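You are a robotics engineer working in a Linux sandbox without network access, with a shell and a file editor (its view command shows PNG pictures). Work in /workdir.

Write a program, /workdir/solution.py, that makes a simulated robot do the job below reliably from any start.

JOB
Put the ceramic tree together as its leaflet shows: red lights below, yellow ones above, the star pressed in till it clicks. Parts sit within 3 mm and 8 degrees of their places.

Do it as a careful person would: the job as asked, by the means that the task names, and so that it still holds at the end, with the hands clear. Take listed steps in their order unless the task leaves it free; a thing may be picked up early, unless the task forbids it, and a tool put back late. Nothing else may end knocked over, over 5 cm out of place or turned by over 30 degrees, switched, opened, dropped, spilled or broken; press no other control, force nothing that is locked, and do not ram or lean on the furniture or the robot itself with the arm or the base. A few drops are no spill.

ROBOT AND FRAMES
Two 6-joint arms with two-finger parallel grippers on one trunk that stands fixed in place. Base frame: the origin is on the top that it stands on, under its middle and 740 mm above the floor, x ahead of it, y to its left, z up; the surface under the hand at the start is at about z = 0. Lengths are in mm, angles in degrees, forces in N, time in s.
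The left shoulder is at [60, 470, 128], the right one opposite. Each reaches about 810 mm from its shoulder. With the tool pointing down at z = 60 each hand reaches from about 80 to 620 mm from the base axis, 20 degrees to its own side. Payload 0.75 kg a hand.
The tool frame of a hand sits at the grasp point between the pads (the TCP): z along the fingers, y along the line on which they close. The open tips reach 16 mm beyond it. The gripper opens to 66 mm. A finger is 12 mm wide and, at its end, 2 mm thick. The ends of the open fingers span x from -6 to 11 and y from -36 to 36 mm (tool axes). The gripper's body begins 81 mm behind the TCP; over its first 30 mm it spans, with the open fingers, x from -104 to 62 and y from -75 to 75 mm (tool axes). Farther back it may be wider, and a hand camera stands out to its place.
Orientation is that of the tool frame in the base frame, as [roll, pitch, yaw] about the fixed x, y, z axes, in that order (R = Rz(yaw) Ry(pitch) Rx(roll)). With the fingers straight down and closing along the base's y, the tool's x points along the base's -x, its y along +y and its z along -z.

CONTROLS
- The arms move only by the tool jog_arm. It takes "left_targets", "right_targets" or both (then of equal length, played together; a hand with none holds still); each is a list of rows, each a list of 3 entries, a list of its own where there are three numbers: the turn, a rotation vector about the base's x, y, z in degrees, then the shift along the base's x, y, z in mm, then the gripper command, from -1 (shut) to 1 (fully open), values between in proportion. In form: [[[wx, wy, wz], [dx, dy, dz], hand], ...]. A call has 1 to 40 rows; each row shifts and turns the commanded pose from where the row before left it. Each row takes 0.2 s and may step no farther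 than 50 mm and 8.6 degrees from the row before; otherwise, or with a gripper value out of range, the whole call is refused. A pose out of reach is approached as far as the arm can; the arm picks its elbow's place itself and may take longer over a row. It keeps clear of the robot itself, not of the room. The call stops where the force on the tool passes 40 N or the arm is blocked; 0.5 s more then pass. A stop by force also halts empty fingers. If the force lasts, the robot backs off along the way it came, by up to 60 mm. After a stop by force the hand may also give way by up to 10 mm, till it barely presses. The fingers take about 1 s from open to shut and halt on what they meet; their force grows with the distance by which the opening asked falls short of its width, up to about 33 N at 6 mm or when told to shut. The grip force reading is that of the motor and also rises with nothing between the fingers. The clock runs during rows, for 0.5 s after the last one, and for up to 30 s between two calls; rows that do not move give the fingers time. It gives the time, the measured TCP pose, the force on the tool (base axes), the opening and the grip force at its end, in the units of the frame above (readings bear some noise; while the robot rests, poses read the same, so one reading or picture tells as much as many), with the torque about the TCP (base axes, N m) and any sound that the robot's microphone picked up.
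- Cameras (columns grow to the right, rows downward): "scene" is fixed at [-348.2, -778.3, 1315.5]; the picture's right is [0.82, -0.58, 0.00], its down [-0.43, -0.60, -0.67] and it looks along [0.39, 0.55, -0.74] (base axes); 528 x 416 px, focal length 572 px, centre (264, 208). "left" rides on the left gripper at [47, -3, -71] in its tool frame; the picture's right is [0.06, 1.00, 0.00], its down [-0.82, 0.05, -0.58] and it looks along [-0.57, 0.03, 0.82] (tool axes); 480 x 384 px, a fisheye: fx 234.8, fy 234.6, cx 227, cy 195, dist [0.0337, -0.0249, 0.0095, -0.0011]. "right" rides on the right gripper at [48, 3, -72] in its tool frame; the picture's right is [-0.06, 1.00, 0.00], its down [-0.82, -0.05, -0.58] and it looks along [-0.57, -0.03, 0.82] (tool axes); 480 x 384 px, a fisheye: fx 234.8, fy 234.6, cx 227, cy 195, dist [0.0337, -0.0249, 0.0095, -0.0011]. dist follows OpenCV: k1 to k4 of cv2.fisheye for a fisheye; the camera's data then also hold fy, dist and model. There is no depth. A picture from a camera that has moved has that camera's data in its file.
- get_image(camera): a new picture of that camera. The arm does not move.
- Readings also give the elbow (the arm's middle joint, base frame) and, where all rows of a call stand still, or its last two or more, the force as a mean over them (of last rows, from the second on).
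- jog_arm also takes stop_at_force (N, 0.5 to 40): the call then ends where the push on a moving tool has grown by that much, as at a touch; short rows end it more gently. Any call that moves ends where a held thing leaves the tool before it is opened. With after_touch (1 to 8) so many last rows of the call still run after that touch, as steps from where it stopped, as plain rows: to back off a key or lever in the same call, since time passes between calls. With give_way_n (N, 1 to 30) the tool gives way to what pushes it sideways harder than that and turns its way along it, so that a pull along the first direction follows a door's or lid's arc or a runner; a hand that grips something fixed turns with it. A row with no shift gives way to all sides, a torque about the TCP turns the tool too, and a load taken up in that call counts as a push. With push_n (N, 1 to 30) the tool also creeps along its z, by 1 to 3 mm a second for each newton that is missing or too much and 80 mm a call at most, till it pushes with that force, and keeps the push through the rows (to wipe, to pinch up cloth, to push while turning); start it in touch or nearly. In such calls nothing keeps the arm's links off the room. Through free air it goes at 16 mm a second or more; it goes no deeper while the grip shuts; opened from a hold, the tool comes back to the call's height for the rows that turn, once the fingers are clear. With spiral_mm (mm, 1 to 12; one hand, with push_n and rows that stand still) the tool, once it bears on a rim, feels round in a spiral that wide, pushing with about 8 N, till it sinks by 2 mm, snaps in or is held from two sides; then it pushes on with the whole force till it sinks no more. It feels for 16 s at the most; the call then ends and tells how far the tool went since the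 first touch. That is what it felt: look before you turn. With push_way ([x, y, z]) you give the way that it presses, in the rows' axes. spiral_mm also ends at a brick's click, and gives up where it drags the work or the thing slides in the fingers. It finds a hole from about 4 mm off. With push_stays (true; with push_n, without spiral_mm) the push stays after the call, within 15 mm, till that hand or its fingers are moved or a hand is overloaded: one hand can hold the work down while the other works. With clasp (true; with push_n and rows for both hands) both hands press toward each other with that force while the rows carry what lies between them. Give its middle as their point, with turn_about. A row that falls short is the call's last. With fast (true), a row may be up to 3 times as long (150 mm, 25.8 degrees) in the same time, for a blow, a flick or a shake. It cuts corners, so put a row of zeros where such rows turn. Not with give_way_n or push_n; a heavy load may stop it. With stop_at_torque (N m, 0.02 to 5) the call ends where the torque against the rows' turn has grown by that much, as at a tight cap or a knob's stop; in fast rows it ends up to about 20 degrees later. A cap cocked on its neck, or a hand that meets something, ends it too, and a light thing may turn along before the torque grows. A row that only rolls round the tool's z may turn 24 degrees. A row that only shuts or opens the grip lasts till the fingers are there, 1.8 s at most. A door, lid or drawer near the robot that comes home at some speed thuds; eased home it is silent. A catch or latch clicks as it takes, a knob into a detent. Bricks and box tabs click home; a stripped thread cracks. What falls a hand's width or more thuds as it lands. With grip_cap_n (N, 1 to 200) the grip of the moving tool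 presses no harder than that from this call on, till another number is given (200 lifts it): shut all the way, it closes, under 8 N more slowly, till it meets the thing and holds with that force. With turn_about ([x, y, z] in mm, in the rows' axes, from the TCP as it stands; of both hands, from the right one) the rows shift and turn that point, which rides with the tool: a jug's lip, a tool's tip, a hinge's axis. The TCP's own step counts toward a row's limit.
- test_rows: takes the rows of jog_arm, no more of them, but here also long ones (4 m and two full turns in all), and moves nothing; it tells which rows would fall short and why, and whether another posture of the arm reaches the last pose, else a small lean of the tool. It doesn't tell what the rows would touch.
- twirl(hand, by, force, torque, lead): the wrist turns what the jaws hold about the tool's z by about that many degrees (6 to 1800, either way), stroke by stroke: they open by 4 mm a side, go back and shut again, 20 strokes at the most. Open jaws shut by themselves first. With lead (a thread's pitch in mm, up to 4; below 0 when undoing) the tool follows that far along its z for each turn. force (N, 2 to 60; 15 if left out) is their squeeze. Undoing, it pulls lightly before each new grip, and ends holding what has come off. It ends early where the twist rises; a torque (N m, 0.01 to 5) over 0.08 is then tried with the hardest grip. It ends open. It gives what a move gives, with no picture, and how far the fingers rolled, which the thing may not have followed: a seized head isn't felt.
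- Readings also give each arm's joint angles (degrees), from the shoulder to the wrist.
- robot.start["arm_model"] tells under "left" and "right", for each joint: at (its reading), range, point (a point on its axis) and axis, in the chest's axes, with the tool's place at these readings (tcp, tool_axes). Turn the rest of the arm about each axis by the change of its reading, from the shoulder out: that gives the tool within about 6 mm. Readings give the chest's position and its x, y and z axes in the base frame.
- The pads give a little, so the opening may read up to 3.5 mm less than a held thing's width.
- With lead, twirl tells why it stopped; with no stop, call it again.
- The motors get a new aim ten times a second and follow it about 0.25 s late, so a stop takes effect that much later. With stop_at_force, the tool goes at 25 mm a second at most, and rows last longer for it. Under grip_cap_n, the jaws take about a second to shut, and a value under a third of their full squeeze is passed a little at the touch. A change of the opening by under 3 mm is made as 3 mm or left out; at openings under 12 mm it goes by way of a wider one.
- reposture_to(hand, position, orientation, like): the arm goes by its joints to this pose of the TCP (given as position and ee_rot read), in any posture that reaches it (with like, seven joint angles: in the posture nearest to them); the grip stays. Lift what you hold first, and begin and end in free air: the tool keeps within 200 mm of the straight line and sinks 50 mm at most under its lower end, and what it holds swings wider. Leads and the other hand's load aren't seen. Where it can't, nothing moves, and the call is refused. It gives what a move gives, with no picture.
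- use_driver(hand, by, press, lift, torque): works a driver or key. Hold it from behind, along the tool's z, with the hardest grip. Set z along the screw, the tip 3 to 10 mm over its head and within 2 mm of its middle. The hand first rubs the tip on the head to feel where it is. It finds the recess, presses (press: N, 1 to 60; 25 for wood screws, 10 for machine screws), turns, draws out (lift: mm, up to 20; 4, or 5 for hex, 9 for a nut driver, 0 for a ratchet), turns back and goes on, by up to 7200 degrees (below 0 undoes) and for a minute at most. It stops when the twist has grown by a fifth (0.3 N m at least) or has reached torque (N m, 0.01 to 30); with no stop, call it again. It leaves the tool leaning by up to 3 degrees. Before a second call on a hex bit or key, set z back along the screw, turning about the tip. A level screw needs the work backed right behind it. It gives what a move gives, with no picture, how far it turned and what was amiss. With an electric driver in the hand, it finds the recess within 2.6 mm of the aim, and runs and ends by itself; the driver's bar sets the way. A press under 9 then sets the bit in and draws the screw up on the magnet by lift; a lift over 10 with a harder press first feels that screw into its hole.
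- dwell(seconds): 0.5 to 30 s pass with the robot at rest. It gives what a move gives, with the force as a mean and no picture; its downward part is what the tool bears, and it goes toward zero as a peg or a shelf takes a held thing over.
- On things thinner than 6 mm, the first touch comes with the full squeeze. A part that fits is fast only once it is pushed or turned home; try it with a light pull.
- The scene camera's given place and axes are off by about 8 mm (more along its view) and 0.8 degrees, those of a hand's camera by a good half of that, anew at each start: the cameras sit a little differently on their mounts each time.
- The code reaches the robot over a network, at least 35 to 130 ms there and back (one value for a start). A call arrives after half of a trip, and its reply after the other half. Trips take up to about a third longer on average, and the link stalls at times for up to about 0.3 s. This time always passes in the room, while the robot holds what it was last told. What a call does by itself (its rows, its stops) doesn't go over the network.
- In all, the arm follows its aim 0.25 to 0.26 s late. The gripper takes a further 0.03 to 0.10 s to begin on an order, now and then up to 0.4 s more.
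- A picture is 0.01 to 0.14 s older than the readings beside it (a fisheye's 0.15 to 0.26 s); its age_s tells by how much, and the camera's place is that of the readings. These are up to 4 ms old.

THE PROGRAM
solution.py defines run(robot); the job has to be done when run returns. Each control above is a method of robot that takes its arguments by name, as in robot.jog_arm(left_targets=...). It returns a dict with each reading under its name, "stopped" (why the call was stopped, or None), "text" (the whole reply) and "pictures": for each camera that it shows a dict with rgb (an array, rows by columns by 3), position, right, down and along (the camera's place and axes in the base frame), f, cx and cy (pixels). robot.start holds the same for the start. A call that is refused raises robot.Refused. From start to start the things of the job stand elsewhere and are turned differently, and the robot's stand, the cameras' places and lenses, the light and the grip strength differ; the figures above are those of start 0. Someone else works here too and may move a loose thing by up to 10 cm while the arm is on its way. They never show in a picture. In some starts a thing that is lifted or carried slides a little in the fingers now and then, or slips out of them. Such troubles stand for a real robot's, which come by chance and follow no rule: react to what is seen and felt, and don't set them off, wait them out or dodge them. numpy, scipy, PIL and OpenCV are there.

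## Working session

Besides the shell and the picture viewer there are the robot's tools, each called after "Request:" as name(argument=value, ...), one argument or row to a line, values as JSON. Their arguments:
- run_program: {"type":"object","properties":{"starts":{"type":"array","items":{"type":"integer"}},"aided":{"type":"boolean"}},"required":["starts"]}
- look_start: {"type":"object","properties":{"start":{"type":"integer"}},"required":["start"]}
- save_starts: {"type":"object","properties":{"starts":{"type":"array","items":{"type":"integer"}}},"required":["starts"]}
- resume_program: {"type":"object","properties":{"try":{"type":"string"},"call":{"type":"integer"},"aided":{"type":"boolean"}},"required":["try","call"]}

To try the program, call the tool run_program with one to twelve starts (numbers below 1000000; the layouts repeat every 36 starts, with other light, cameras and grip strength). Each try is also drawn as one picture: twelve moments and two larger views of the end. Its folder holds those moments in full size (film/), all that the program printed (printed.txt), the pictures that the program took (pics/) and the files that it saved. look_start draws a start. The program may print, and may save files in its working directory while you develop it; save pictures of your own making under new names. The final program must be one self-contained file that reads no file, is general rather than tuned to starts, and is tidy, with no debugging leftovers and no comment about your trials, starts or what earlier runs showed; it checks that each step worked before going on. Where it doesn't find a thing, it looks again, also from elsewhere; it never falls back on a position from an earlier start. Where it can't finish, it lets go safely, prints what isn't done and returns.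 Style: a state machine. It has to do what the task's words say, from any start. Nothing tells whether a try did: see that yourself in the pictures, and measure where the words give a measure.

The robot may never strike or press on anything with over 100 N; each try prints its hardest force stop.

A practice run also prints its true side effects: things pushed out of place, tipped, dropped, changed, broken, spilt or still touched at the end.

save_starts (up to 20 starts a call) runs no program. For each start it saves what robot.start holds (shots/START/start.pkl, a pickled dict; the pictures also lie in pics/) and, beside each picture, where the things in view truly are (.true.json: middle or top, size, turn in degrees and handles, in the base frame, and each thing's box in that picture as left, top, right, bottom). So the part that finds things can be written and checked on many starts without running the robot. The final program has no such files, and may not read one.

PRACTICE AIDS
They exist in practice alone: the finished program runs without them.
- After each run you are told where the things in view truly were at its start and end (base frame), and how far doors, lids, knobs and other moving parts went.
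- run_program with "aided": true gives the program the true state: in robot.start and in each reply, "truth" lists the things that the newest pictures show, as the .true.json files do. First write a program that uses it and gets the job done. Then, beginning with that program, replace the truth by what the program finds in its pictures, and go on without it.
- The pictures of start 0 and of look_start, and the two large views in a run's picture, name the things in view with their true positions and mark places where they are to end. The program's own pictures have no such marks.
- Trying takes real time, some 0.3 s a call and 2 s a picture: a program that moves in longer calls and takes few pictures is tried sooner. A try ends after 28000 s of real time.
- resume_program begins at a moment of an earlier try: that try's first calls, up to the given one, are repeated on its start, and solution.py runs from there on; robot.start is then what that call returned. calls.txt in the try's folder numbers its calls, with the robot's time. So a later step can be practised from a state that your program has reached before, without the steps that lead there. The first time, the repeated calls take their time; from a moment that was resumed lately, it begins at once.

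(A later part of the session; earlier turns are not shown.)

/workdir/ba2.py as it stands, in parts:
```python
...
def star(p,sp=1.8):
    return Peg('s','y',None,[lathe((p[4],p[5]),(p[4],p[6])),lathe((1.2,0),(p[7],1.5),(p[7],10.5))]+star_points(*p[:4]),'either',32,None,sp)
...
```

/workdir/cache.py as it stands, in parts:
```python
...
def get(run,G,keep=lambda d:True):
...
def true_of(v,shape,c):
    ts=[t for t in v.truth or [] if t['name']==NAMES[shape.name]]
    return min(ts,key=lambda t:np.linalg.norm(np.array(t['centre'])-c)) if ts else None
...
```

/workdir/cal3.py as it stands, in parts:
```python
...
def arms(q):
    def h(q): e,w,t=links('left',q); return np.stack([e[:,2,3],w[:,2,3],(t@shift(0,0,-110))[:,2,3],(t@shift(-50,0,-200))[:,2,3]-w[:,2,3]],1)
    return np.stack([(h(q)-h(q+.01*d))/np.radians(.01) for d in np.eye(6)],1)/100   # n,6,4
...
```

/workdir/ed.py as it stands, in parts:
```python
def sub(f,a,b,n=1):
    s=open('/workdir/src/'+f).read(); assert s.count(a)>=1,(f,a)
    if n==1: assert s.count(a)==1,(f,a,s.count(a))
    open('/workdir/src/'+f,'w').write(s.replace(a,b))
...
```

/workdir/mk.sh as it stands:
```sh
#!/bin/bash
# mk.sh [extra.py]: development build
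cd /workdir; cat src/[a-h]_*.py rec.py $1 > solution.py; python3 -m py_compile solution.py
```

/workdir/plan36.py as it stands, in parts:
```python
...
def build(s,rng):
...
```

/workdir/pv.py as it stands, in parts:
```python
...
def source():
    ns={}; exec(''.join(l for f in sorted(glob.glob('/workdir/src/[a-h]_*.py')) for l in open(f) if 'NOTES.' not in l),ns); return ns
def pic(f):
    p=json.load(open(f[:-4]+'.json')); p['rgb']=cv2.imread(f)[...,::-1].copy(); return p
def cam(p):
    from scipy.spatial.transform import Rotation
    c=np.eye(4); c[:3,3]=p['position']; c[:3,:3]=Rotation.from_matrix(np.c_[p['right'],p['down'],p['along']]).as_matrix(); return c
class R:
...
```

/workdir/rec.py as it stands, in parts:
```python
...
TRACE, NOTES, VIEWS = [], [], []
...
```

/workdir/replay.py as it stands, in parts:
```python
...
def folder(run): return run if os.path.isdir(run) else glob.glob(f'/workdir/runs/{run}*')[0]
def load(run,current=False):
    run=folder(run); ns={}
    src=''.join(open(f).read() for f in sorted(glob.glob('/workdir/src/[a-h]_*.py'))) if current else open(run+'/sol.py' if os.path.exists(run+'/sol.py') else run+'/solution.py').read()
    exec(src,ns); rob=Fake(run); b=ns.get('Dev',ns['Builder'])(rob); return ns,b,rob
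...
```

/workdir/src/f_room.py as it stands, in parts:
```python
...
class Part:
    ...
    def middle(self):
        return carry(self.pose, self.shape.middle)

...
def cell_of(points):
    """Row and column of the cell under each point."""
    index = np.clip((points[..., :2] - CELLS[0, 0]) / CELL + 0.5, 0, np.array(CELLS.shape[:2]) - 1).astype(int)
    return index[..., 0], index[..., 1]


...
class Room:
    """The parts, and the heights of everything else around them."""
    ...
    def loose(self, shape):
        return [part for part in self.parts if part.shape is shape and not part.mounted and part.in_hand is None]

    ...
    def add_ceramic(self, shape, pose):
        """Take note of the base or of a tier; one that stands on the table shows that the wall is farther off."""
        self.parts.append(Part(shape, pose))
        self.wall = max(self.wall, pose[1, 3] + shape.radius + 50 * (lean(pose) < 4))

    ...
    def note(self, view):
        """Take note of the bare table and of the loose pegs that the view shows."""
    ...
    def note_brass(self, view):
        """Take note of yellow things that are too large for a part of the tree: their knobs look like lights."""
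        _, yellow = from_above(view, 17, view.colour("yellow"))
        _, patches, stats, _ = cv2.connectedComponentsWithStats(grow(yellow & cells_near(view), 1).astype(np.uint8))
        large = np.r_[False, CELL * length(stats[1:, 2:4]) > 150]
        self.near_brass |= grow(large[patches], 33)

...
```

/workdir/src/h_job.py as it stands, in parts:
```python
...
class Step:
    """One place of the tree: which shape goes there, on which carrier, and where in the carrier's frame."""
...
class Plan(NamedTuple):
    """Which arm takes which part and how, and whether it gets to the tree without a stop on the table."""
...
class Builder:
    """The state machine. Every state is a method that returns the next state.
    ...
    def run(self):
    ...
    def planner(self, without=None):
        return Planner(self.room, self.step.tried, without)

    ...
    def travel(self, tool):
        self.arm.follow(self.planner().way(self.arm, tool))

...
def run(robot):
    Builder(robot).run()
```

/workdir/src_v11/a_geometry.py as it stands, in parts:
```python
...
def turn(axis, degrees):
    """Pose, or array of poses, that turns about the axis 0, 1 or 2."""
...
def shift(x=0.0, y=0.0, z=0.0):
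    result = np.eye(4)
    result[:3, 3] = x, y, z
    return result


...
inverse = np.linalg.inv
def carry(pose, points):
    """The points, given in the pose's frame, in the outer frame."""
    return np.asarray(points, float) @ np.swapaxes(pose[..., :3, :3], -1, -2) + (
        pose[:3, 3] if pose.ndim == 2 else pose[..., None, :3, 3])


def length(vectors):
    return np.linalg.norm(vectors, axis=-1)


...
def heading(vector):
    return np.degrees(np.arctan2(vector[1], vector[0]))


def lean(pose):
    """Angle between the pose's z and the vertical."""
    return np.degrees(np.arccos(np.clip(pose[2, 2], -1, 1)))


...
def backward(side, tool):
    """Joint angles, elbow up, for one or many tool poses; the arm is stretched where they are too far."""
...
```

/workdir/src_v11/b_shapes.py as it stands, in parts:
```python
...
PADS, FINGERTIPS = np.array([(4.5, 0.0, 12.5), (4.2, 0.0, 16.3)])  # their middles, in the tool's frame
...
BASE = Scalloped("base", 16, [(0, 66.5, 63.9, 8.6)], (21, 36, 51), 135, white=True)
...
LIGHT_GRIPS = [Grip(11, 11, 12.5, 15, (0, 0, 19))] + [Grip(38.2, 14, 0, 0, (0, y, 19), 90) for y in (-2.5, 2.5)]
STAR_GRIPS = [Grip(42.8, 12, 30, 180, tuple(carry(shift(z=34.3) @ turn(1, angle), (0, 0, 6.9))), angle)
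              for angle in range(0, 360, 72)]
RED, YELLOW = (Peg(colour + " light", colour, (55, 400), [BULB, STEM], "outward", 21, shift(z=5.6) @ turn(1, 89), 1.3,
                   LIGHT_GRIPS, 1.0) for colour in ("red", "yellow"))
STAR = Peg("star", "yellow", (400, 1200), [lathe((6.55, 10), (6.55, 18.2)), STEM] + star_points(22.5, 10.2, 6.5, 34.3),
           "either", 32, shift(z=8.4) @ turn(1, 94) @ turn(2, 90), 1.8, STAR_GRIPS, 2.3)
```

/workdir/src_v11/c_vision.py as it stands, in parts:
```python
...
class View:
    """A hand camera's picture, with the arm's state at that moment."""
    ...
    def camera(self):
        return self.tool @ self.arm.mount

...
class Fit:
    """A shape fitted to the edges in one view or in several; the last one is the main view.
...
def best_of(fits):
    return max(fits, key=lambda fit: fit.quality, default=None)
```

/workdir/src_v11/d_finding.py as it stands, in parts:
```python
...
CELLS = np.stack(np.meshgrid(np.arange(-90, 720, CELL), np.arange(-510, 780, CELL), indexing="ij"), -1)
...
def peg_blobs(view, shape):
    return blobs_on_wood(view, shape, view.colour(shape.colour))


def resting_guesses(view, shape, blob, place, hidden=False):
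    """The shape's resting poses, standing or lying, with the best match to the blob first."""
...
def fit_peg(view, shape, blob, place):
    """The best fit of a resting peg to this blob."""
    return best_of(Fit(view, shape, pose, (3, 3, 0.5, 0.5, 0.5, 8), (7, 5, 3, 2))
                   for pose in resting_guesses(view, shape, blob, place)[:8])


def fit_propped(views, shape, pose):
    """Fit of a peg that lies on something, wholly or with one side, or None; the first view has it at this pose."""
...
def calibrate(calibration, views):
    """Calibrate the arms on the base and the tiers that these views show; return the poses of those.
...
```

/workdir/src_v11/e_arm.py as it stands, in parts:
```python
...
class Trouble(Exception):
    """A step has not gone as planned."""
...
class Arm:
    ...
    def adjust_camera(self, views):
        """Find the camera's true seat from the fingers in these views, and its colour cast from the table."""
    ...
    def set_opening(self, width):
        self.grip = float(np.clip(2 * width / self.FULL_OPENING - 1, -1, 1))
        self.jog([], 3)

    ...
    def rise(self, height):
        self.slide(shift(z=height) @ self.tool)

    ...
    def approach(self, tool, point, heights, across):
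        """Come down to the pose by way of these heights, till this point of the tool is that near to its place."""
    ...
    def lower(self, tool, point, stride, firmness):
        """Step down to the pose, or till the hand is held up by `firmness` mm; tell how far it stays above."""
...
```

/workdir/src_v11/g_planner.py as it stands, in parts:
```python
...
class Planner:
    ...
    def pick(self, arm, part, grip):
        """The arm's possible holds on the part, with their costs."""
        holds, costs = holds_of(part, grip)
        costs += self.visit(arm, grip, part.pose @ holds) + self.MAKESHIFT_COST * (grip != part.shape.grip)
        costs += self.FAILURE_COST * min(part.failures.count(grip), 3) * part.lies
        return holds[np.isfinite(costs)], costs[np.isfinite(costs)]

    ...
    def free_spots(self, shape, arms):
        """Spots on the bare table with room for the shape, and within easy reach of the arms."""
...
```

View /workdir/tmp/a.png

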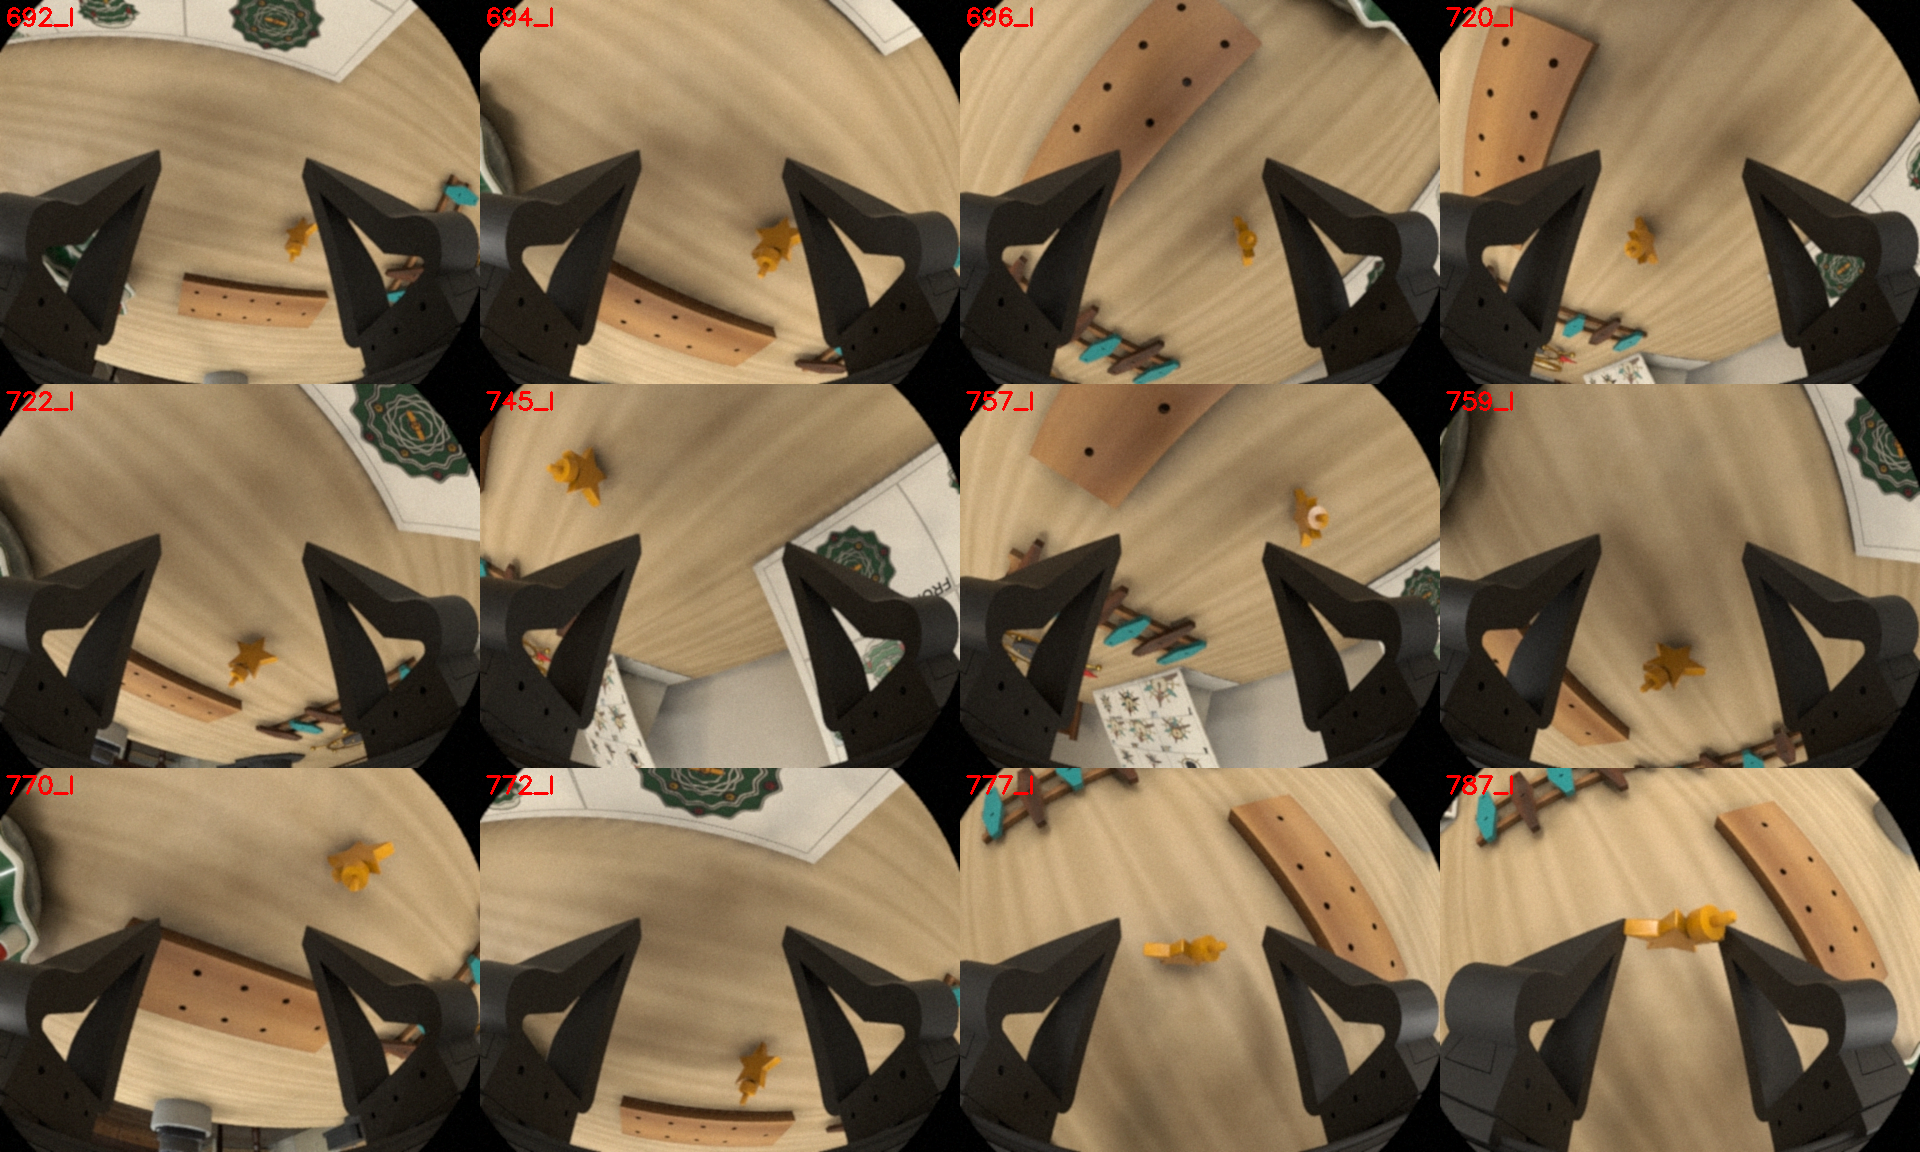

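Request:
save_starts(
  starts=[326,335],
)

```text
shots/326: start.pkl, pics/000_scene.true.json, pics/000_right.true.json, pics/000_left.true.json
shots/335: start.pkl, pics/000_scene.true.json, pics/000_right.true.json, pics/000_left.true.json
```

```bash
cd /workdir && sed -n 1,28p src/b_shapes.py; grep -n "class Peg" -A22 src/b_shapes.py; grep -n "def star_points" -A12 src/b_shapes.py; grep -n "resting_guesses\|fit_peg" src/*.py
```

```text
# ------------------------------------------------------------------------------------ shapes
# Every shape tells which of its edges a camera at `eye` (in the shape's frame) can see, as
# points with tangents, and how such an edge looks in a picture.

TENON_WIDTH, TENON_HEIGHT, STEM_LENGTH = 34.0, 15.0, 10.0
STAR_SHOULDER = 50.5  # height at which fingers 20 mm apart meet the star from above
PADS, FINGERTIPS = np.array([(4.5, 0.0, 12.5), (4.2, 0.0, 16.3)])  # their middles, in the tool's frame


class Grip(NamedTuple):
    """How a part is held."""

    width: float
    spare: float  # how much wider the fingers open for it
    standing: float  # height of the fingertips when it stands
    step: float  # the turns about its axis that give the same hold
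    lying: tuple = (0, 0, 0)  # place of the pads in its own frame when it lies
    aslant: float = 0.0  # angle from the tool's x to its axis then


def lathe(*profile):
    return np.concatenate([ring(radius, z, 32) for radius, z in profile])


class Scalloped:
    """A round ceramic part with scalloped rims, a top to hold it by and maybe four sockets.
72:class Peg:
73-    """A small part on a stem, made of convex pieces and known by its silhouette.
74-
75-    Its first grip is the one to mount it by; the others are makeshifts for where it lies hemmed in.
76-    `range_error` is how much farther from the camera its tip lies in the hand than its fit tells.
77-    """
78-
79-    def __init__(self, name, colour, area, pieces, look, middle, lying, spacing, grips, range_error):
80-        self.name, self.colour, self.area, self.grip, self.grips = name, colour, area, grips[0], grips
81-        self.pieces, self.look, self.spacing, self.range_error = pieces, look, spacing, range_error
82-        self.channel = "ruddy" if colour == "red" else "warm"
83-        self.hull = np.concatenate([piece[::1 + len(piece) // 40] for piece in pieces])
84-        self.middle = np.array([0.0, 0.0, middle])
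85-        self.lying = lying
86-        self.height = max(piece[:, 2].max() for piece in pieces)
87-        self.radius = max(piece[:, 0].max() for piece in pieces)
88-
89-    def edges(self, eye):
90-        ahead = unit(self.middle - eye)
91-        right = unit(np.cross(ahead, np.eye(3)[np.abs(ahead).argmin()]))
92-        axes = np.c_[right, np.cross(ahead, right)] * length(self.middle - eye)
93-
94-        def flat(points):
133:def star_points(radius, notch, thickness, height):
134-    """The five points of the star, each a convex piece."""
135-    kite = np.array([(0, 0), (notch, -36), (radius, 0), (notch, 36)])
136-    pieces = []
137-    for angle in range(0, 360, 72):
138-        direction = np.radians(kite[:, 1] + angle)
139-        face = np.c_[kite[:, 0] * np.sin(direction), np.zeros(4), height + kite[:, 0] * np.cos(direction)]
140-        pieces.append(np.r_[face + [0, thickness / 2, 0], face - [0, thickness / 2, 0]])
141-    return pieces
142-
143-
144-STEM = lathe((1.2, 0), (2.45, 1.5), (2.45, STEM_LENGTH + 0.5))
145-BULB = lathe((5.45, 10), (5.6, 17), (5.85, 22), (5.25, 26), (3.4, 32), (0.6, 38.2))
src/d_finding.py:156:def resting_guesses(view, shape, blob, place, hidden=False):
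src/d_finding.py:171:def fit_peg(view, shape, blob, place):
src/d_finding.py:174:                   for pose in resting_guesses(view, shape, blob, place)[:8])
src/d_finding.py:197:        guesses = resting_guesses(view, shape, blob, place, hidden)[:8]
src/d_finding.py:235:        fits = [fit_peg(view, shape, blob, place) for blob, place in peg_blobs(view, shape)
src/f_room.py:158:                part.pose, part.seen_from = resting_guesses(view, shape, blob, place)[0], distance
```

```bash
cd /workdir && export OMP_NUM_THREADS=1 OPENBLAS_NUM_THREADS=1 && python3 - <<'E'
from ed import *
sub('b_shapes.py','''STAR_GRIPS = [''','''STAR_ON_EDGE = [shift(z=18.2) @ turn(1, angle) @ shift(z=-34.3) for angle in (72, 144)]  # standing on two points
STAR_GRIPS = [''')
sub('d_finding.py','''def resting_guesses(view, shape, blob, place, hidden=False):
    """The shape's resting poses, standing or lying, with the best match to the blob first."""
    rests = [turn(2, yaw) @ shape.lying for yaw in range(0, 360, 12)] + [np.eye(4)] * (shape in (RED, YELLOW))
    guesses = []
    for rest in rests:
''','''def resting_guesses(view, shape, blob, place, hidden=False, ways=None):
    """The shape's resting poses, standing, lying or in the given ways, with the best match to the blob first."""
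    rests = [turn(2, yaw) @ way for way in ways or [shape.lying] for yaw in range(0, 360, 12)]
    guesses = []
    for rest in rests + [np.eye(4)] * (shape in (RED, YELLOW)):
''')
sub('d_finding.py','''def fit_peg(view, shape, blob, place):
    """The best fit of a resting peg to this blob."""
    return best_of(Fit(view, shape, pose, (3, 3, 0.5, 0.5, 0.5, 8), (7, 5, 3, 2))
                   for pose in resting_guesses(view, shape, blob, place)[:8])
''','''def fit_peg(view, shape, blob, place, ways=None):
    """The best fit of a resting peg to this blob."""
    return best_of(Fit(view, shape, pose, (3, 3, 0.5, 0.5, 0.5, 8), (7, 5, 3, 2))
                   for pose in resting_guesses(view, shape, blob, place, ways=ways)[:8])
''')
E
cat > k3.py <<'E'
"""lying and on-edge fits of the star in the views of a clean run"""
from pv import *
ns=source(); globals().update({k:v for k,v in ns.items() if not k.startswith('__')})
def setup(run):
    rob=R(); rob.start=pickle.load(open(f'shots/{int(run[-3:])}/start.pkl','rb')); b=Builder(rob)
    given={s:a.mount.copy() for s,a in b.arms.items()}
    def view(f):
        side='left' if 'left' in os.path.basename(f) else 'right'; p=pic(f); arm=b.arms[side]
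        arm.joints=backward(side,cam(p)@np.linalg.inv(given[side])); arm.opening=66.; return View(arm,p['rgb'])
    files=[f for f in sorted(glob.glob(folder(run)+'/pics/*.png')) if not os.path.basename(f).startswith('000')]
    views=[view(f) for f in files[:11]]
    for s,a in b.arms.items(): a.adjust_camera([v for v in views if v.arm is a])
    for shape,pose in calibrate(b.calibration,views).items(): b.room.add_ceramic(shape,pose)
    return b,views,files,view
if __name__=='__main__':
    b,views,files,view=setup(sys.argv[1])
    for f in files:
        if 650<int(os.path.basename(f)[:3])<780:
            v=view(f)
            for blob,place in peg_blobs(v,STAR):
                if length(place-v.camera[:3,3])<260:
                    a=fit_peg(v,STAR,blob,place); e=fit_peg(v,STAR,blob,place,STAR_ON_EDGE)
                    print(os.path.basename(f)[:5],'lying %.2f'%a.quality,carry(a.pose,STAR.middle).round(),'edge %.2f'%e.quality,carry(e.pose,STAR.middle).round(1),'lean %.0f heading %.0f'%(lean(e.pose),heading(e.pose[:,2])))
E
python3 k3.py 045_start326
```

```text
652_l lying 0.51 [407.   7.   6.] edge 0.95 [415.7  15.   19.4] lean 144 heading -34
654_l lying 0.39 [422. -11.   6.] edge 0.99 [415.5  15.2  19.5] lean 144 heading -35
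681_l lying 0.27 [422.  11.   6.] edge 1.00 [415.9  15.6  19.9] lean 144 heading -33
683_l lying 0.55 [408.   2.   6.] edge 1.00 [415.6  14.8  19.2] lean 144 heading -34
687_l lying 0.47 [438.  24.   6.] edge 0.99 [416.   15.9  19.5] lean 144 heading -32
694_l lying 0.51 [410.   4.   6.] edge 0.98 [416.1  15.2  19.6] lean 144 heading -34
696_l lying 0.28 [431.   7.   6.] edge 0.91 [416.   15.2  19.7] lean 144 heading -34
698_l lying 0.51 [437.  24.   7.] edge 1.00 [415.9  15.7  19.5] lean 144 heading -32
707_r lying 0.53 [421.  27.   6.] edge 0.97 [415.1  14.9  19.5] lean 144 heading -33
720_l lying 0.32 [423.  -4.   6.] edge 0.95 [416.   15.8  19.7] lean 144 heading -33
722_l lying 0.45 [405.   1.   7.] edge 0.95 [415.5  15.   19.4] lean 144 heading -33
726_l lying 0.40 [444.  22.   6.] edge 0.98 [415.9  15.9  19.5] lean 144 heading -32
728_l lying 0.34 [410.  10.   6.] edge 0.98 [416.   15.5  19.8] lean 144 heading -34
745_l lying 0.37 [410.   4.   6.] edge 0.96 [416.2  14.9  19.5] lean 144 heading -33
747_l lying 0.35 [427.  18.   6.] edge 0.98 [416.7  15.5  19.6] lean 144 heading -34
749_l lying 0.35 [427.  -7.   6.] edge 0.98 [415.9  16.2  19.7] lean 144 heading -34
751_l lying 0.58 [406.   5.   6.] edge 0.92 [416.2  15.1  19.5] lean 144 heading -34
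757_l lying 0.34 [426.  17.   6.] edge 0.92 [416.3  15.5  19.7] lean 144 heading -34
759_l lying 0.47 [410.   3.   7.] edge 0.99 [416.1  15.   19.2] lean 144 heading -34
764_l lying 0.29 [432.  -0.   6.] edge 1.00 [415.7  16.   19.7] lean 144 heading -33
770_l lying 0.27 [412.   7.   6.] edge 0.97 [415.8  15.   19.7] lean 144 heading -33
772_l lying 0.60 [403.   7.   6.] edge 0.94 [415.6  15.2  19.5] lean 144 heading -33
777_l lying 0.25 [412.  11.   6.] edge 0.89 [415.6  15.8  19.7] lean 145 heading -34
```

```bash
cd /workdir && export OMP_NUM_THREADS=1 OPENBLAS_NUM_THREADS=1 && python3 - <<'E'
from ed import *
sub('d_finding.py','''        fits = [fit_peg(view, shape, blob, place) for blob, place in peg_blobs(view, shape)
                if length(place - carry(pose, shape.middle)) < 25]
        propped = (fit_propped([view], shape, fit.pose) for fit in fits if lean(fit.pose) > 45)
        return best_of(filter(convincing, fits)) or best_of(filter(None, propped))
''','''        blobs = [(blob, place) for blob, place in peg_blobs(view, shape)
                 if length(place - carry(pose, shape.middle)) < 20 + shape.radius]
        fits = [fit_peg(view, shape, *blob) for blob in blobs]
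        on_edge = (fit_peg(view, shape, *blob, STAR_ON_EDGE) for blob in blobs if shape is STAR)
        propped = (fit_propped([view], shape, fit.pose) for fit in fits if lean(fit.pose) > 45)
        return (best_of([*filter(convincing, fits), *(fit for fit in on_edge if fit.quality > 0.87)])
                or best_of(filter(None, propped)))
''')
E
cat x6.py; cat > k4.py <<'E'
from cache import *
G={'NOTES':[]}; exec(''.join(open(f).read() for f in sorted(glob.glob('src/[a-h]_*.py'))),G); globals().update({k:v for k,v in G.items() if not k.startswith('__')})
out=[]
for run in sys.argv[1:]:
    for v in get(run,G,lambda d:d['step']==11 and d['load'] is None and d['by'] in('locate','grasp')):
        for blob,place in peg_blobs(v,STAR):
            t=true_of(v,STAR,place)
            if t and t['centre'][2]<8 and length(place-t['centre'])<30:
                out.append((fit_peg(v,STAR,blob,place).quality,fit_peg(v,STAR,blob,place,STAR_ON_EDGE).quality))
out=np.array(out); print(len(out),'lying min',np.sort(out[:,0])[:5],'edge max',np.sort(out[:,1])[-8:],'edge wins',out[out[:,1]>out[:,0]])
E
python3 k4.py $(cd runs; ls -d 035_* 036_*) > tmp/p1.txt 2>&1 & python3 k4.py $(cd runs; ls -d 037_* 042_*) > tmp/p2.txt 2>&1; wait; cat tmp/p1.txt tmp/p2.txt
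```

```text
class Dev(Builder):
    """drops a light and the star on or close to the block, and leaves most lights out"""
    MOST_TROUBLES = 8
    def __init__(s, robot):
        super().__init__(robot); s.rng = np.random.default_rng(int(abs(robot.start['left_position'][0]) * 10)); s.todo = {RED: ['top', 'side'], STAR: ['top', 'side']}
        s.steps = [st for i, st in enumerate(s.steps) if st.socket is None or i in (1, 11)]; s.step = s.steps[0]; s.dropped = None
    def plan_for(s, part):
        plan = super().plan_for(part)
        return plan._replace(cost=plan.cost + 100) if s.dropped is not None and part.shape is RED and (not part.lies or length(part.middle - s.dropped) > 110 and not part.set_downs) else plan
    def deliver(s):
        arm = s.arm; load = arm.load
        if s.todo.get(load.shape) and load.shape is s.step.shape and not load.askew:
            how = s.todo[load.shape].pop(0); P = s.planner(); s.step.troubles = 0
            t = [t for n, k, r in s.robot.log if isinstance(r, dict) for t in r.get('truth') or [] if t['name'] == 'peg block'][-1]
            B = shift(*t['centre'][:2]) @ turn(2, t['yaw']); wob = s.rng.uniform(-15, 15) if how == 'side' else s.rng.uniform(0, 180)
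            if load.shape is STAR:
                rest = shift(z=18) @ shift(*-carry(STAR.lying, (0, 0, 34.3))[:2]) @ STAR.lying; gap = 36 + 17
            elif load.lies:
                rest = shift(-20, 0, 18) @ RED.lying; gap = 36 + 7.5; wob = wob / 2
            else:
                rest = shift(-12, 0, 20) @ turn(1, 30); gap = 36 + 7.5; wob = 0
            if how == 'top': gap = 3
            poses = np.array([B @ shift(u, side * gap) @ turn(2, yaw + wob) @ rest for u in range(-50, 51, 20) for side in (-1, 1) for yaw in (0, 180)])
            tools = poses @ inverse(load.in_hand); c = P.cost(arm, shift(z=8) @ tools, hand_points(arm.opening + 10)) + s.rng.uniform(0, 3, len(tools))
            if how == 'side': c += 20 * (P.clearance[cell_of(poses[:, :3, 3] + 25 * unit((poses[:, :3, 3] - B[:3, 3]) @ B[:3, 1:2] * B[:3, 1]))] < 15)
            tool = tools[c.argmin()]; s.travel(shift(z=40) @ tool); arm.approach(tool, PADS, (8, 4), 1.0); s.dropped = poses[c.argmin()][:3, 3]
            arm.set_opening(load.shape.grip.width + 8); arm.rise(40); arm.set_opening(0)
            raise Trouble(f'dev drop {how} cost {c.min():.1f} at {s.dropped.round()}')
        return super().deliver()
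    def inspect(s):
        try: return super().inspect()
        finally:
            p = s.plan.part
            if p.lies: NOTES.append(f'[landed {p.middle.round()} head {heading(p.pose[:, 2]):.0f} grip {s.plan.grip and s.plan.grip.aslant} {s.plan.cost:.0f} {"" if p in s.room.parts else "LOST"}]')
42 lying min [0.37 0.74 0.77 0.78 0.8 ] edge max [0.42 0.42 0.45 0.47 0.49 0.51 0.52 0.52] edge wins []
45 lying min [0.31 0.53 0.7  0.71 0.73] edge max [0.43 0.45 0.45 0.48 0.49 0.51 0.53 0.57] edge wins [[0.31 0.38]]
```

```bash
cd /workdir && export OMP_NUM_THREADS=1 OPENBLAS_NUM_THREADS=1 && cat > k5.py <<'E'
from k3 import *
b,views,files,view=setup('045_start335')
import copy
for brass in (False,True):
    room=Room(); room.parts=[copy.copy(p) for p in b.room.parts]
    if brass:
        for v in views: room.note_brass(v)
    for v in views: room.note(v)
    print(brass,[p.middle[:2].round().tolist() for p in room.loose(YELLOW)],len(room.loose(RED)),len(room.loose(STAR)), room.near_brass.any() and CELLS[room.near_brass][:,1].max())
    seen=[]
    for f in files[11:]:
        v=view(f)
        for blob,place in peg_blobs(v,YELLOW):
            if -330<place[1]<-200 and not room.near_brass[cell_of(place)]: seen.append((os.path.basename(f)[:5],place[:2].round().tolist()))
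    print(seen)
E
python3 k5.py
```

```text
False [[226.0, 91.0], [225.0, -41.0], [499.0, -0.0], [522.0, -72.0], [403.0, -80.0]] 4 1 False
[('206_l', [362.0, -328.0])]
True [[226.0, 91.0], [225.0, -41.0], [499.0, -0.0], [522.0, -72.0], [403.0, -80.0]] 4 1 -279.0
[]
```

```bash
cd /workdir && cat > x7.py <<'E'


class Dev(Builder):
    """stands the star on its edge, forgets it, and ends once it is held by its proper grip"""
    MOST_TROUBLES = 8
    def __init__(s, robot):
        super().__init__(robot); st = Step(STAR, BASE, np.array([0, 0, 192.])); s.steps = [st]; s.step = st; s.stood = False
        s.rng = np.random.default_rng(int(abs(robot.start['left_position'][0]) * 10)); s.way = STAR_ON_EDGE[int(s.rng.uniform() < 0.7)]
    def plan_for(s, part):
        if s.stood: return super().plan_for(part)
        P = s.planner(without=part); best = (np.inf,)
        for arm in s.arms.values():
            spots = list(P.free_spots(STAR, [arm]))
            rests = np.array([shift(*spot) @ turn(2, yaw) @ s.way for spot in spots for yaw in range(0, 360, 30)])
            for grip in STAR_GRIPS[1:]:
                holds, costs = P.pick(arm, part, grip)
                if len(holds):
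                    up = (s.way @ turn(1, grip.aslant))[2, 2]
                    if abs(up) < 0.95: continue
                    total = costs + P.place(arm, STAR, rests, holds) + s.rng.uniform(0, 2, (len(rests), 1)) + 2 * (arm is not s.arm)
                    i, j = np.unravel_index(total.argmin(), total.shape)
                    if total[i, j] < best[0]: best = total[i, j], arm, grip, holds[j], rests[i]
        s.rest = best[4]
        return Plan(best[0], part, *best[1:4])
    def deliver(s):
        arm = s.arm; load = arm.load
        if not s.stood:
            s.stood = True; tool = s.rest @ inverse(load.in_hand)
            s.travel(shift(z=40) @ tool); arm.approach(shift(z=4) @ tool, PADS, (8, 4), 1.0); arm.lower(shift(z=-2) @ tool, PADS, 1.5, 1.5)
            arm.set_opening(load.grip.width + 10); arm.rise(50); arm.set_opening(0); s.step.troubles = 0
            raise Trouble(f'dev stood at {carry(s.rest, STAR.middle).round()} lean {lean(s.rest):.0f}')
        after = super().deliver()
        if load.askew or after.__name__ == 'set_down' or not s.plan_for(load).direct: return s.set_down
        print('held properly'); return s.give_up
    def inspect(s):
        try: return super().inspect()
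        finally:
            p = s.plan.part
            NOTES.append(f'[at {p.middle.round()} lean {lean(p.pose):.0f} grip {s.plan.grip and s.plan.grip.aslant} {s.plan.cost:.0f} {"" if p in s.room.parts else "LOST"}]')
E
./mk.sh x7.py && export OMP_NUM_THREADS=1 && python3 - <<'E'
from plan36 import *
exec(open('x7.py').read())
for s in range(0,12):
    b=build(s,np.random.default_rng(s)); d=Dev(b.robot); d.room=b.room; star=d.room.loose(STAR)[0]
    p=d.plan_for(star); o=[s,round(p.cost),p.arm.side,p.grip.aslant,round(lean(d.rest))]
    d.stood=True; star.pose=d.rest; p=d.plan_for(star); print(o,'->',round(p.cost,1),p.arm and (p.arm.side,p.grip.aslant,round(180-lean(star.pose@p.hold))))
E
```

```text
[0, 5, 'left', 288, 72] -> 10.3 ('left', 288, 61)
[1, 6, 'right', 216, 144] -> 10.1 ('right', 216, 57)
[2, 76, 'left', 216, 144] -> 10.7 ('left', 216, 57)
[3, 60, 'right', 216, 144] -> 10.0 ('right', 216, 47)
[4, 6, 'right', 216, 144] -> 10.0 ('right', 216, 47)
[5, 26, 'right', 288, 72] -> 10.1 ('right', 288, 61)
[6, 43, 'left', 288, 72] -> 10.0 ('left', 288, 61)
[7, 4, 'left', 216, 144] -> 10.3 ('left', 216, 47)
[8, 66, 'right', 288, 72] -> 10.2 ('right', 288, 61)
[9, 64, 'right', 288, 72] -> 10.0 ('right', 288, 61)
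[10, 8, 'right', 216, 144] -> 9.7 ('right', 216, 47)
[11, 5, 'right', 216, 144] -> 10.1 ('right', 216, 57)
```

Request:
run_program(
  starts=[0,1,4,7,10,11],
  aided=true,
)

```text
start 0: the program ran to its end; ended at 298 s after 135 calls; force stops 0; side effects: none; picture: runs/047_start0/film.png
truly, at the start (base frame, mm): tree base middle [267.0, 178.0, 26.0], turned -175.0 degrees; large tree tier middle [236.0, 376.0, 33.0], turned 165.0 degrees; red peg light middle [445.0, -100.0, 19.0], turned -40.0 degrees; red peg light middle [415.0, 118.0, 19.0], turned 44.0 degrees; red peg light middle [453.0, 125.0, 19.0], turned -145.0 degrees; red peg light middle [360.0, -64.0, 19.0], turned 163.0 degrees; medium tree tier middle [487.0, 23.0, 31.0], turned -89.0 degrees; yellow peg light middle [198.0, 6.0, 19.0], turned 15.0 degrees; yellow peg light middle [369.0, 158.0, 19.0], turned 91.0 degrees; yellow peg light middle [354.0, -98.0, 19.0], turned -176.0 degrees; yellow peg light middle [384.0, 18.0, 19.0], turned 27.0 degrees; small tree tier middle [487.0, 228.0, 30.0], turned 27.0 degrees; star middle [223.0, -173.0, 6.0], turned -113.0 degrees; peg block middle [290.0, -25.0, 8.0], turned -90.0 degrees; long brown ray middle [379.0, -266.0, 14.0], turned 90.0 degrees; long brown ray middle [286.0, -266.0, 14.0], turned 88.0 degrees
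truly, at the end (base frame, mm): tree base middle [267.0, 178.0, 26.0], turned -175.0 degrees; large tree tier middle [236.0, 376.0, 33.0], turned 165.0 degrees; red peg light middle [445.0, -100.0, 19.0], turned -40.0 degrees; red peg light middle [415.0, 118.0, 19.0], turned 44.0 degrees; red peg light middle [453.0, 125.0, 19.0], turned -145.0 degrees; red peg light middle [360.0, -64.0, 19.0], turned 163.0 degrees; medium tree tier middle [487.0, 23.0, 31.0], turned -89.0 degrees; yellow peg light middle [369.0, 158.0, 19.0], turned 91.0 degrees; yellow peg light middle [354.0, -98.0, 19.0], turned -176.0 degrees; yellow peg light middle [384.0, 18.0, 19.0], turned 27.0 degrees; small tree tier middle [487.0, 228.0, 30.0], turned 27.0 degrees; star middle [421.0, 418.0, 6.0], turned -150.0 degrees; clock back middle [365.0, -530.0, 28.0], turned -90.0 degrees; short teal ray middle [332.0, -280.0, 14.0], turned 88.0 degrees; long brown ray middle [286.0, -266.0, 14.0], turned 88.0 degrees; long brown ray middle [379.0, -266.0, 14.0], turned 90.0 degrees
star: dev stood at [380. 508.  17.] lean 72
the star has slipped out of the fingers
held properly
Not done: star not in place, star not pressed in.

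start 1: the program ran to its end; ended at 335 s after 142 calls; force stops 0; side effects: none; picture: runs/047_start1/film.png
truly, at the start (base frame, mm): tree base middle [211.0, 205.0, 26.0], turned -63.0 degrees; large tree tier middle [284.0, 463.0, 33.0], turned 115.0 degrees; red peg light middle [221.0, 39.0, 19.0], turned 14.0 degrees; red peg light middle [222.0, -32.0, 19.0], turned -149.0 degrees; red peg light middle [511.0, 194.0, 19.0], turned -45.0 degrees; red peg light middle [301.0, -159.0, 19.0], turned -166.0 degrees; medium tree tier middle [436.0, 23.0, 31.0], turned -8.0 degrees; yellow peg light middle [171.0, 27.0, 19.0], turned -13.0 degrees; yellow peg light middle [330.0, 134.0, 19.0], turned 48.0 degrees; yellow peg light middle [444.0, 154.0, 19.0], turned 66.0 degrees; yellow peg light middle [368.0, 144.0, 19.0], turned 156.0 degrees; small tree tier middle [424.0, 243.0, 30.0], turned -48.0 degrees; star middle [168.0, -167.0, 6.0], turned -1.0 degrees; peg block middle [290.0, -25.0, 8.0], turned -90.0 degrees; long brown ray middle [379.0, -266.0, 14.0], turned 90.0 degrees; long brown ray middle [285.0, -266.0, 14.0], turned 88.0 degrees
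truly, at the end (base frame, mm): tree base middle [211.0, 205.0, 26.0], turned -63.0 degrees; large tree tier middle [284.0, 463.0, 33.0], turned 115.0 degrees; red peg light middle [221.0, 39.0, 19.0], turned 14.0 degrees; red peg light middle [222.0, -32.0, 19.0], turned -149.0 degrees; red peg light middle [511.0, 194.0, 19.0], turned -45.0 degrees; red peg light middle [301.0, -159.0, 19.0], turned -166.0 degrees; medium tree tier middle [436.0, 23.0, 31.0], turned -8.0 degrees; yellow peg light middle [171.0, 27.0, 19.0], turned -13.0 degrees; yellow peg light middle [330.0, 134.0, 19.0], turned 48.0 degrees; yellow peg light middle [444.0, 154.0, 19.0], turned 66.0 degrees; yellow peg light middle [368.0, 144.0, 19.0], turned 156.0 degrees; small tree tier middle [424.0, 243.0, 30.0], turned -48.0 degrees; star middle [113.0, -144.0, 6.0], turned 130.0 degrees; clock back middle [365.0, -530.0, 28.0], turned -90.0 degrees; short teal ray middle [332.0, -280.0, 14.0], turned 88.0 degrees; long brown ray middle [285.0, -266.0, 14.0], turned 88.0 degrees
star: dev stood at [ 112. -116.   20.] lean 144
the star has slipped out of the fingers
held properly
Not done: star not in place, star not pressed in.

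start 4: the program ran to its end; ended at 377 s after 158 calls; force stops 0; side effects: none; picture: runs/047_start4/film.png
truly, at the start (base frame, mm): tree base middle [191.0, 209.0, 26.0], turned -17.0 degrees; large tree tier middle [274.0, 418.0, 33.0], turned -86.0 degrees; red peg light middle [393.0, 131.0, 19.0], turned 60.0 degrees; red peg light middle [333.0, 104.0, 19.0], turned -134.0 degrees; red peg light middle [173.0, 15.0, 19.0], turned 135.0 degrees; red peg light middle [489.0, 92.0, 19.0], turned 118.0 degrees; medium tree tier middle [377.0, 4.0, 31.0], turned -103.0 degrees; yellow peg light middle [487.0, 223.0, 19.0], turned -156.0 degrees; yellow peg light middle [115.0, -19.0, 19.0], turned -90.0 degrees; yellow peg light middle [328.0, -193.0, 19.0], turned -14.0 degrees; yellow peg light middle [325.0, -129.0, 19.0], turned -70.0 degrees; small tree tier middle [378.0, 228.0, 30.0], turned -20.0 degrees; star middle [439.0, -151.0, 6.0], turned -4.0 degrees; peg block middle [240.0, -75.0, 8.0], turned -90.0 degrees; tree leaflet middle [624.0, 130.0, 133.0], turned -90.0 degrees; long brown ray middle [329.0, -316.0, 14.0], turned 90.0 degrees
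truly, at the end (base frame, mm): tree base middle [191.0, 209.0, 26.0], turned -17.0 degrees; large tree tier middle [274.0, 418.0, 33.0], turned -86.0 degrees; red peg light middle [393.0, 131.0, 19.0], turned 60.0 degrees; red peg light middle [333.0, 104.0, 19.0], turned -134.0 degrees; red peg light middle [173.0, 15.0, 19.0], turned 135.0 degrees; red peg light middle [489.0, 92.0, 19.0], turned 118.0 degrees; medium tree tier middle [377.0, 4.0, 31.0], turned -103.0 degrees; yellow peg light middle [487.0, 223.0, 19.0], turned -156.0 degrees; yellow peg light middle [115.0, -19.0, 19.0], turned -90.0 degrees; yellow peg light middle [328.0, -193.0, 19.0], turned -14.0 degrees; yellow peg light middle [325.0, -129.0, 19.0], turned -70.0 degrees; small tree tier middle [378.0, 228.0, 30.0], turned -20.0 degrees; star middle [431.0, 531.0, 6.0], turned 9.0 degrees; clock back middle [316.0, -580.0, 28.0], turned -90.0 degrees; short teal ray middle [282.0, -330.0, 14.0], turned 88.0 degrees; long brown ray middle [329.0, -316.0, 14.0], turned 90.0 degrees
star: dev stood at [ 409. -125.   20.] lean 144
the star has slipped out of the fingers
star: the star is not where it was
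held properly
Not done: star not in place, star not pressed in.

start 7: the program ran to its end; ended at 284 s after 135 calls; force stops 0; side effects: none; picture: runs/047_start7/film.png
truly, at the start (base frame, mm): tree base middle [203.0, 213.0, 26.0], turned -131.0 degrees; large tree tier middle [258.0, 484.0, 33.0], turned 126.0 degrees; red peg light middle [352.0, -211.0, 19.0], turned 28.0 degrees; red peg light middle [522.0, 69.0, 19.0], turned -16.0 degrees; red peg light middle [130.0, 24.0, 19.0], turned -44.0 degrees; red peg light middle [197.0, -224.0, 19.0], turned 140.0 degrees; medium tree tier middle [460.0, -54.0, 31.0], turned -61.0 degrees; yellow peg light middle [469.0, 131.0, 19.0], turned -94.0 degrees; yellow peg light middle [401.0, 134.0, 19.0], turned -1.0 degrees; yellow peg light middle [324.0, 89.0, 19.0], turned 122.0 degrees; yellow peg light middle [185.0, 38.0, 19.0], turned 89.0 degrees; small tree tier middle [477.0, 276.0, 30.0], turned -170.0 degrees; star middle [341.0, 149.0, 6.0], turned 95.0 degrees; peg block middle [290.0, -75.0, 8.0], turned -90.0 degrees; long brown ray middle [379.0, -316.0, 14.0], turned 90.0 degrees; long brown ray middle [285.0, -316.0, 14.0], turned 88.0 degrees
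truly, at the end (base frame, mm): tree base middle [203.0, 213.0, 26.0], turned -131.0 degrees; large tree tier middle [258.0, 484.0, 33.0], turned 126.0 degrees; red peg light middle [352.0, -211.0, 19.0], turned 28.0 degrees; red peg light middle [522.0, 69.0, 19.0], turned -16.0 degrees; red peg light middle [130.0, 24.0, 19.0], turned -44.0 degrees; red peg light middle [197.0, -224.0, 19.0], turned 140.0 degrees; medium tree tier middle [460.0, -54.0, 31.0], turned -61.0 degrees; yellow peg light middle [469.0, 131.0, 19.0], turned -94.0 degrees; yellow peg light middle [401.0, 134.0, 19.0], turned -1.0 degrees; yellow peg light middle [305.0, 105.0, 6.0], turned 53.0 degrees; yellow peg light middle [185.0, 38.0, 19.0], turned 89.0 degrees; small tree tier middle [477.0, 276.0, 30.0], turned -170.0 degrees; star middle [442.0, 401.0, 6.0], turned -50.0 degrees; clock back middle [365.0, -580.0, 28.0], turned -90.0 degrees; short teal ray middle [332.0, -330.0, 14.0], turned 88.0 degrees; long brown ray middle [285.0, -316.0, 14.0], turned 88.0 degrees
star: dev stood at [400. 565.  20.] lean 144
the star has slipped out of the fingers
held properly
Not done: star not in place, star not pressed in.

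start 10: the program ran to its end; ended at 337 s after 138 calls; force stops 0; side effects: none; picture: runs/047_start10/film.png
truly, at the start (base frame, mm): tree base middle [291.0, 136.0, 26.0], turned -94.0 degrees; large tree tier middle [365.0, 350.0, 33.0], turned 88.0 degrees; red peg light middle [149.0, 66.0, 19.0], turned -47.0 degrees; red peg light middle [140.0, 215.0, 19.0], turned 73.0 degrees; red peg light middle [342.0, 34.0, 19.0], turned -149.0 degrees; red peg light middle [185.0, 94.0, 19.0], turned 158.0 degrees; medium tree tier middle [391.0, -62.0, 31.0], turned -89.0 degrees; yellow peg light middle [91.0, 9.0, 19.0], turned -19.0 degrees; yellow peg light middle [125.0, 3.0, 19.0], turned 143.0 degrees; yellow peg light middle [171.0, 197.0, 19.0], turned -175.0 degrees; yellow peg light middle [434.0, 77.0, 19.0], turned 53.0 degrees; small tree tier middle [430.0, 157.0, 30.0], turned -62.0 degrees; star middle [349.0, -195.0, 6.0], turned -141.0 degrees; peg block middle [240.0, -75.0, 8.0], turned -90.0 degrees; long brown ray middle [329.0, -316.0, 14.0], turned 90.0 degrees; long brown ray middle [423.0, -316.0, 14.0], turned 92.0 degrees
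truly, at the end (base frame, mm): tree base middle [291.0, 136.0, 26.0], turned -94.0 degrees; large tree tier middle [365.0, 350.0, 33.0], turned 88.0 degrees; red peg light middle [342.0, 34.0, 19.0], turned -149.0 degrees; medium tree tier middle [391.0, -62.0, 31.0], turned -89.0 degrees; yellow peg light middle [91.0, 9.0, 19.0], turned -19.0 degrees; yellow peg light middle [434.0, 77.0, 19.0], turned 53.0 degrees; small tree tier middle [430.0, 157.0, 30.0], turned -62.0 degrees; star middle [82.0, -135.0, 6.0], turned 141.0 degrees; clock back middle [316.0, -580.0, 28.0], turned -90.0 degrees; short teal ray middle [282.0, -330.0, 14.0], turned 88.0 degrees; long brown ray middle [329.0, -316.0, 14.0], turned 90.0 degrees; short teal ray middle [376.0, -330.0, 14.0], turned 90.0 degrees; long brown ray middle [236.0, -316.0, 14.0], turned 88.0 degrees; ray rest middle [350.0, -325.0, 5.0], turned -90.0 degrees; long brown ray middle [423.0, -316.0, 14.0], turned 92.0 degrees; short teal ray middle [470.0, -330.0, 14.0], turned 92.0 degrees
star: dev stood at [ 112. -116.   20.] lean 144
the star has slipped out of the fingers
held properly
while letting go: it has swung in the fingers
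while letting go: the right arm stopped: stopped in row 2 (right hand): the held thing left the tool; the commanded pose is now the measured one
Not done: star not in place, star not pressed in.

start 11: the program ran to its end; ended at 336 s after 133 calls; force stops 0; side effects: none; picture: runs/047_start11/film.png
truly, at the start (base frame, mm): tree base middle [286.0, 254.0, 26.0], turned -90.0 degrees; large tree tier middle [267.0, 445.0, 33.0], turned 166.0 degrees; red peg light middle [378.0, 130.0, 19.0], turned 18.0 degrees; red peg light middle [500.0, 212.0, 19.0], turned -164.0 degrees; red peg light middle [198.0, 151.0, 19.0], turned -34.0 degrees; red peg light middle [444.0, -4.0, 19.0], turned -171.0 degrees; medium tree tier middle [468.0, 107.0, 31.0], turned -92.0 degrees; yellow peg light middle [502.0, -57.0, 19.0], turned 10.0 degrees; yellow peg light middle [492.0, 3.0, 19.0], turned 74.0 degrees; yellow peg light middle [217.0, -38.0, 19.0], turned 40.0 degrees; yellow peg light middle [217.0, 94.0, 19.0], turned -153.0 degrees; small tree tier middle [471.0, 390.0, 30.0], turned -45.0 degrees; star middle [386.0, -80.0, 6.0], turned 89.0 degrees; peg block middle [290.0, 25.0, 8.0], turned -90.0 degrees; long brown ray middle [285.0, -216.0, 14.0], turned 88.0 degrees; short teal ray middle [332.0, -230.0, 14.0], turned 88.0 degrees
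truly, at the end (base frame, mm): tree base middle [286.0, 254.0, 26.0], turned -90.0 degrees; large tree tier middle [267.0, 445.0, 33.0], turned 166.0 degrees; red peg light middle [378.0, 130.0, 19.0], turned 18.0 degrees; red peg light middle [500.0, 212.0, 19.0], turned -164.0 degrees; red peg light middle [198.0, 151.0, 19.0], turned -34.0 degrees; red peg light middle [444.0, -4.0, 19.0], turned -171.0 degrees; medium tree tier middle [468.0, 107.0, 31.0], turned -92.0 degrees; yellow peg light middle [502.0, -57.0, 19.0], turned 10.0 degrees; yellow peg light middle [492.0, 3.0, 19.0], turned 74.0 degrees; yellow peg light middle [217.0, -38.0, 19.0], turned 40.0 degrees; yellow peg light middle [217.0, 94.0, 19.0], turned -153.0 degrees; small tree tier middle [471.0, 390.0, 30.0], turned -45.0 degrees; star middle [106.0, 114.0, 6.0], turned -130.0 degrees; clock back middle [365.0, -480.0, 28.0], turned -90.0 degrees; short teal ray middle [332.0, -230.0, 14.0], turned 88.0 degrees; long brown ray middle [285.0, -216.0, 14.0], turned 88.0 degrees
star: dev stood at [112. -80.  20.] lean 144
the star has slipped out of the fingers
held properly
Not done: star not in place, star not pressed in.
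```

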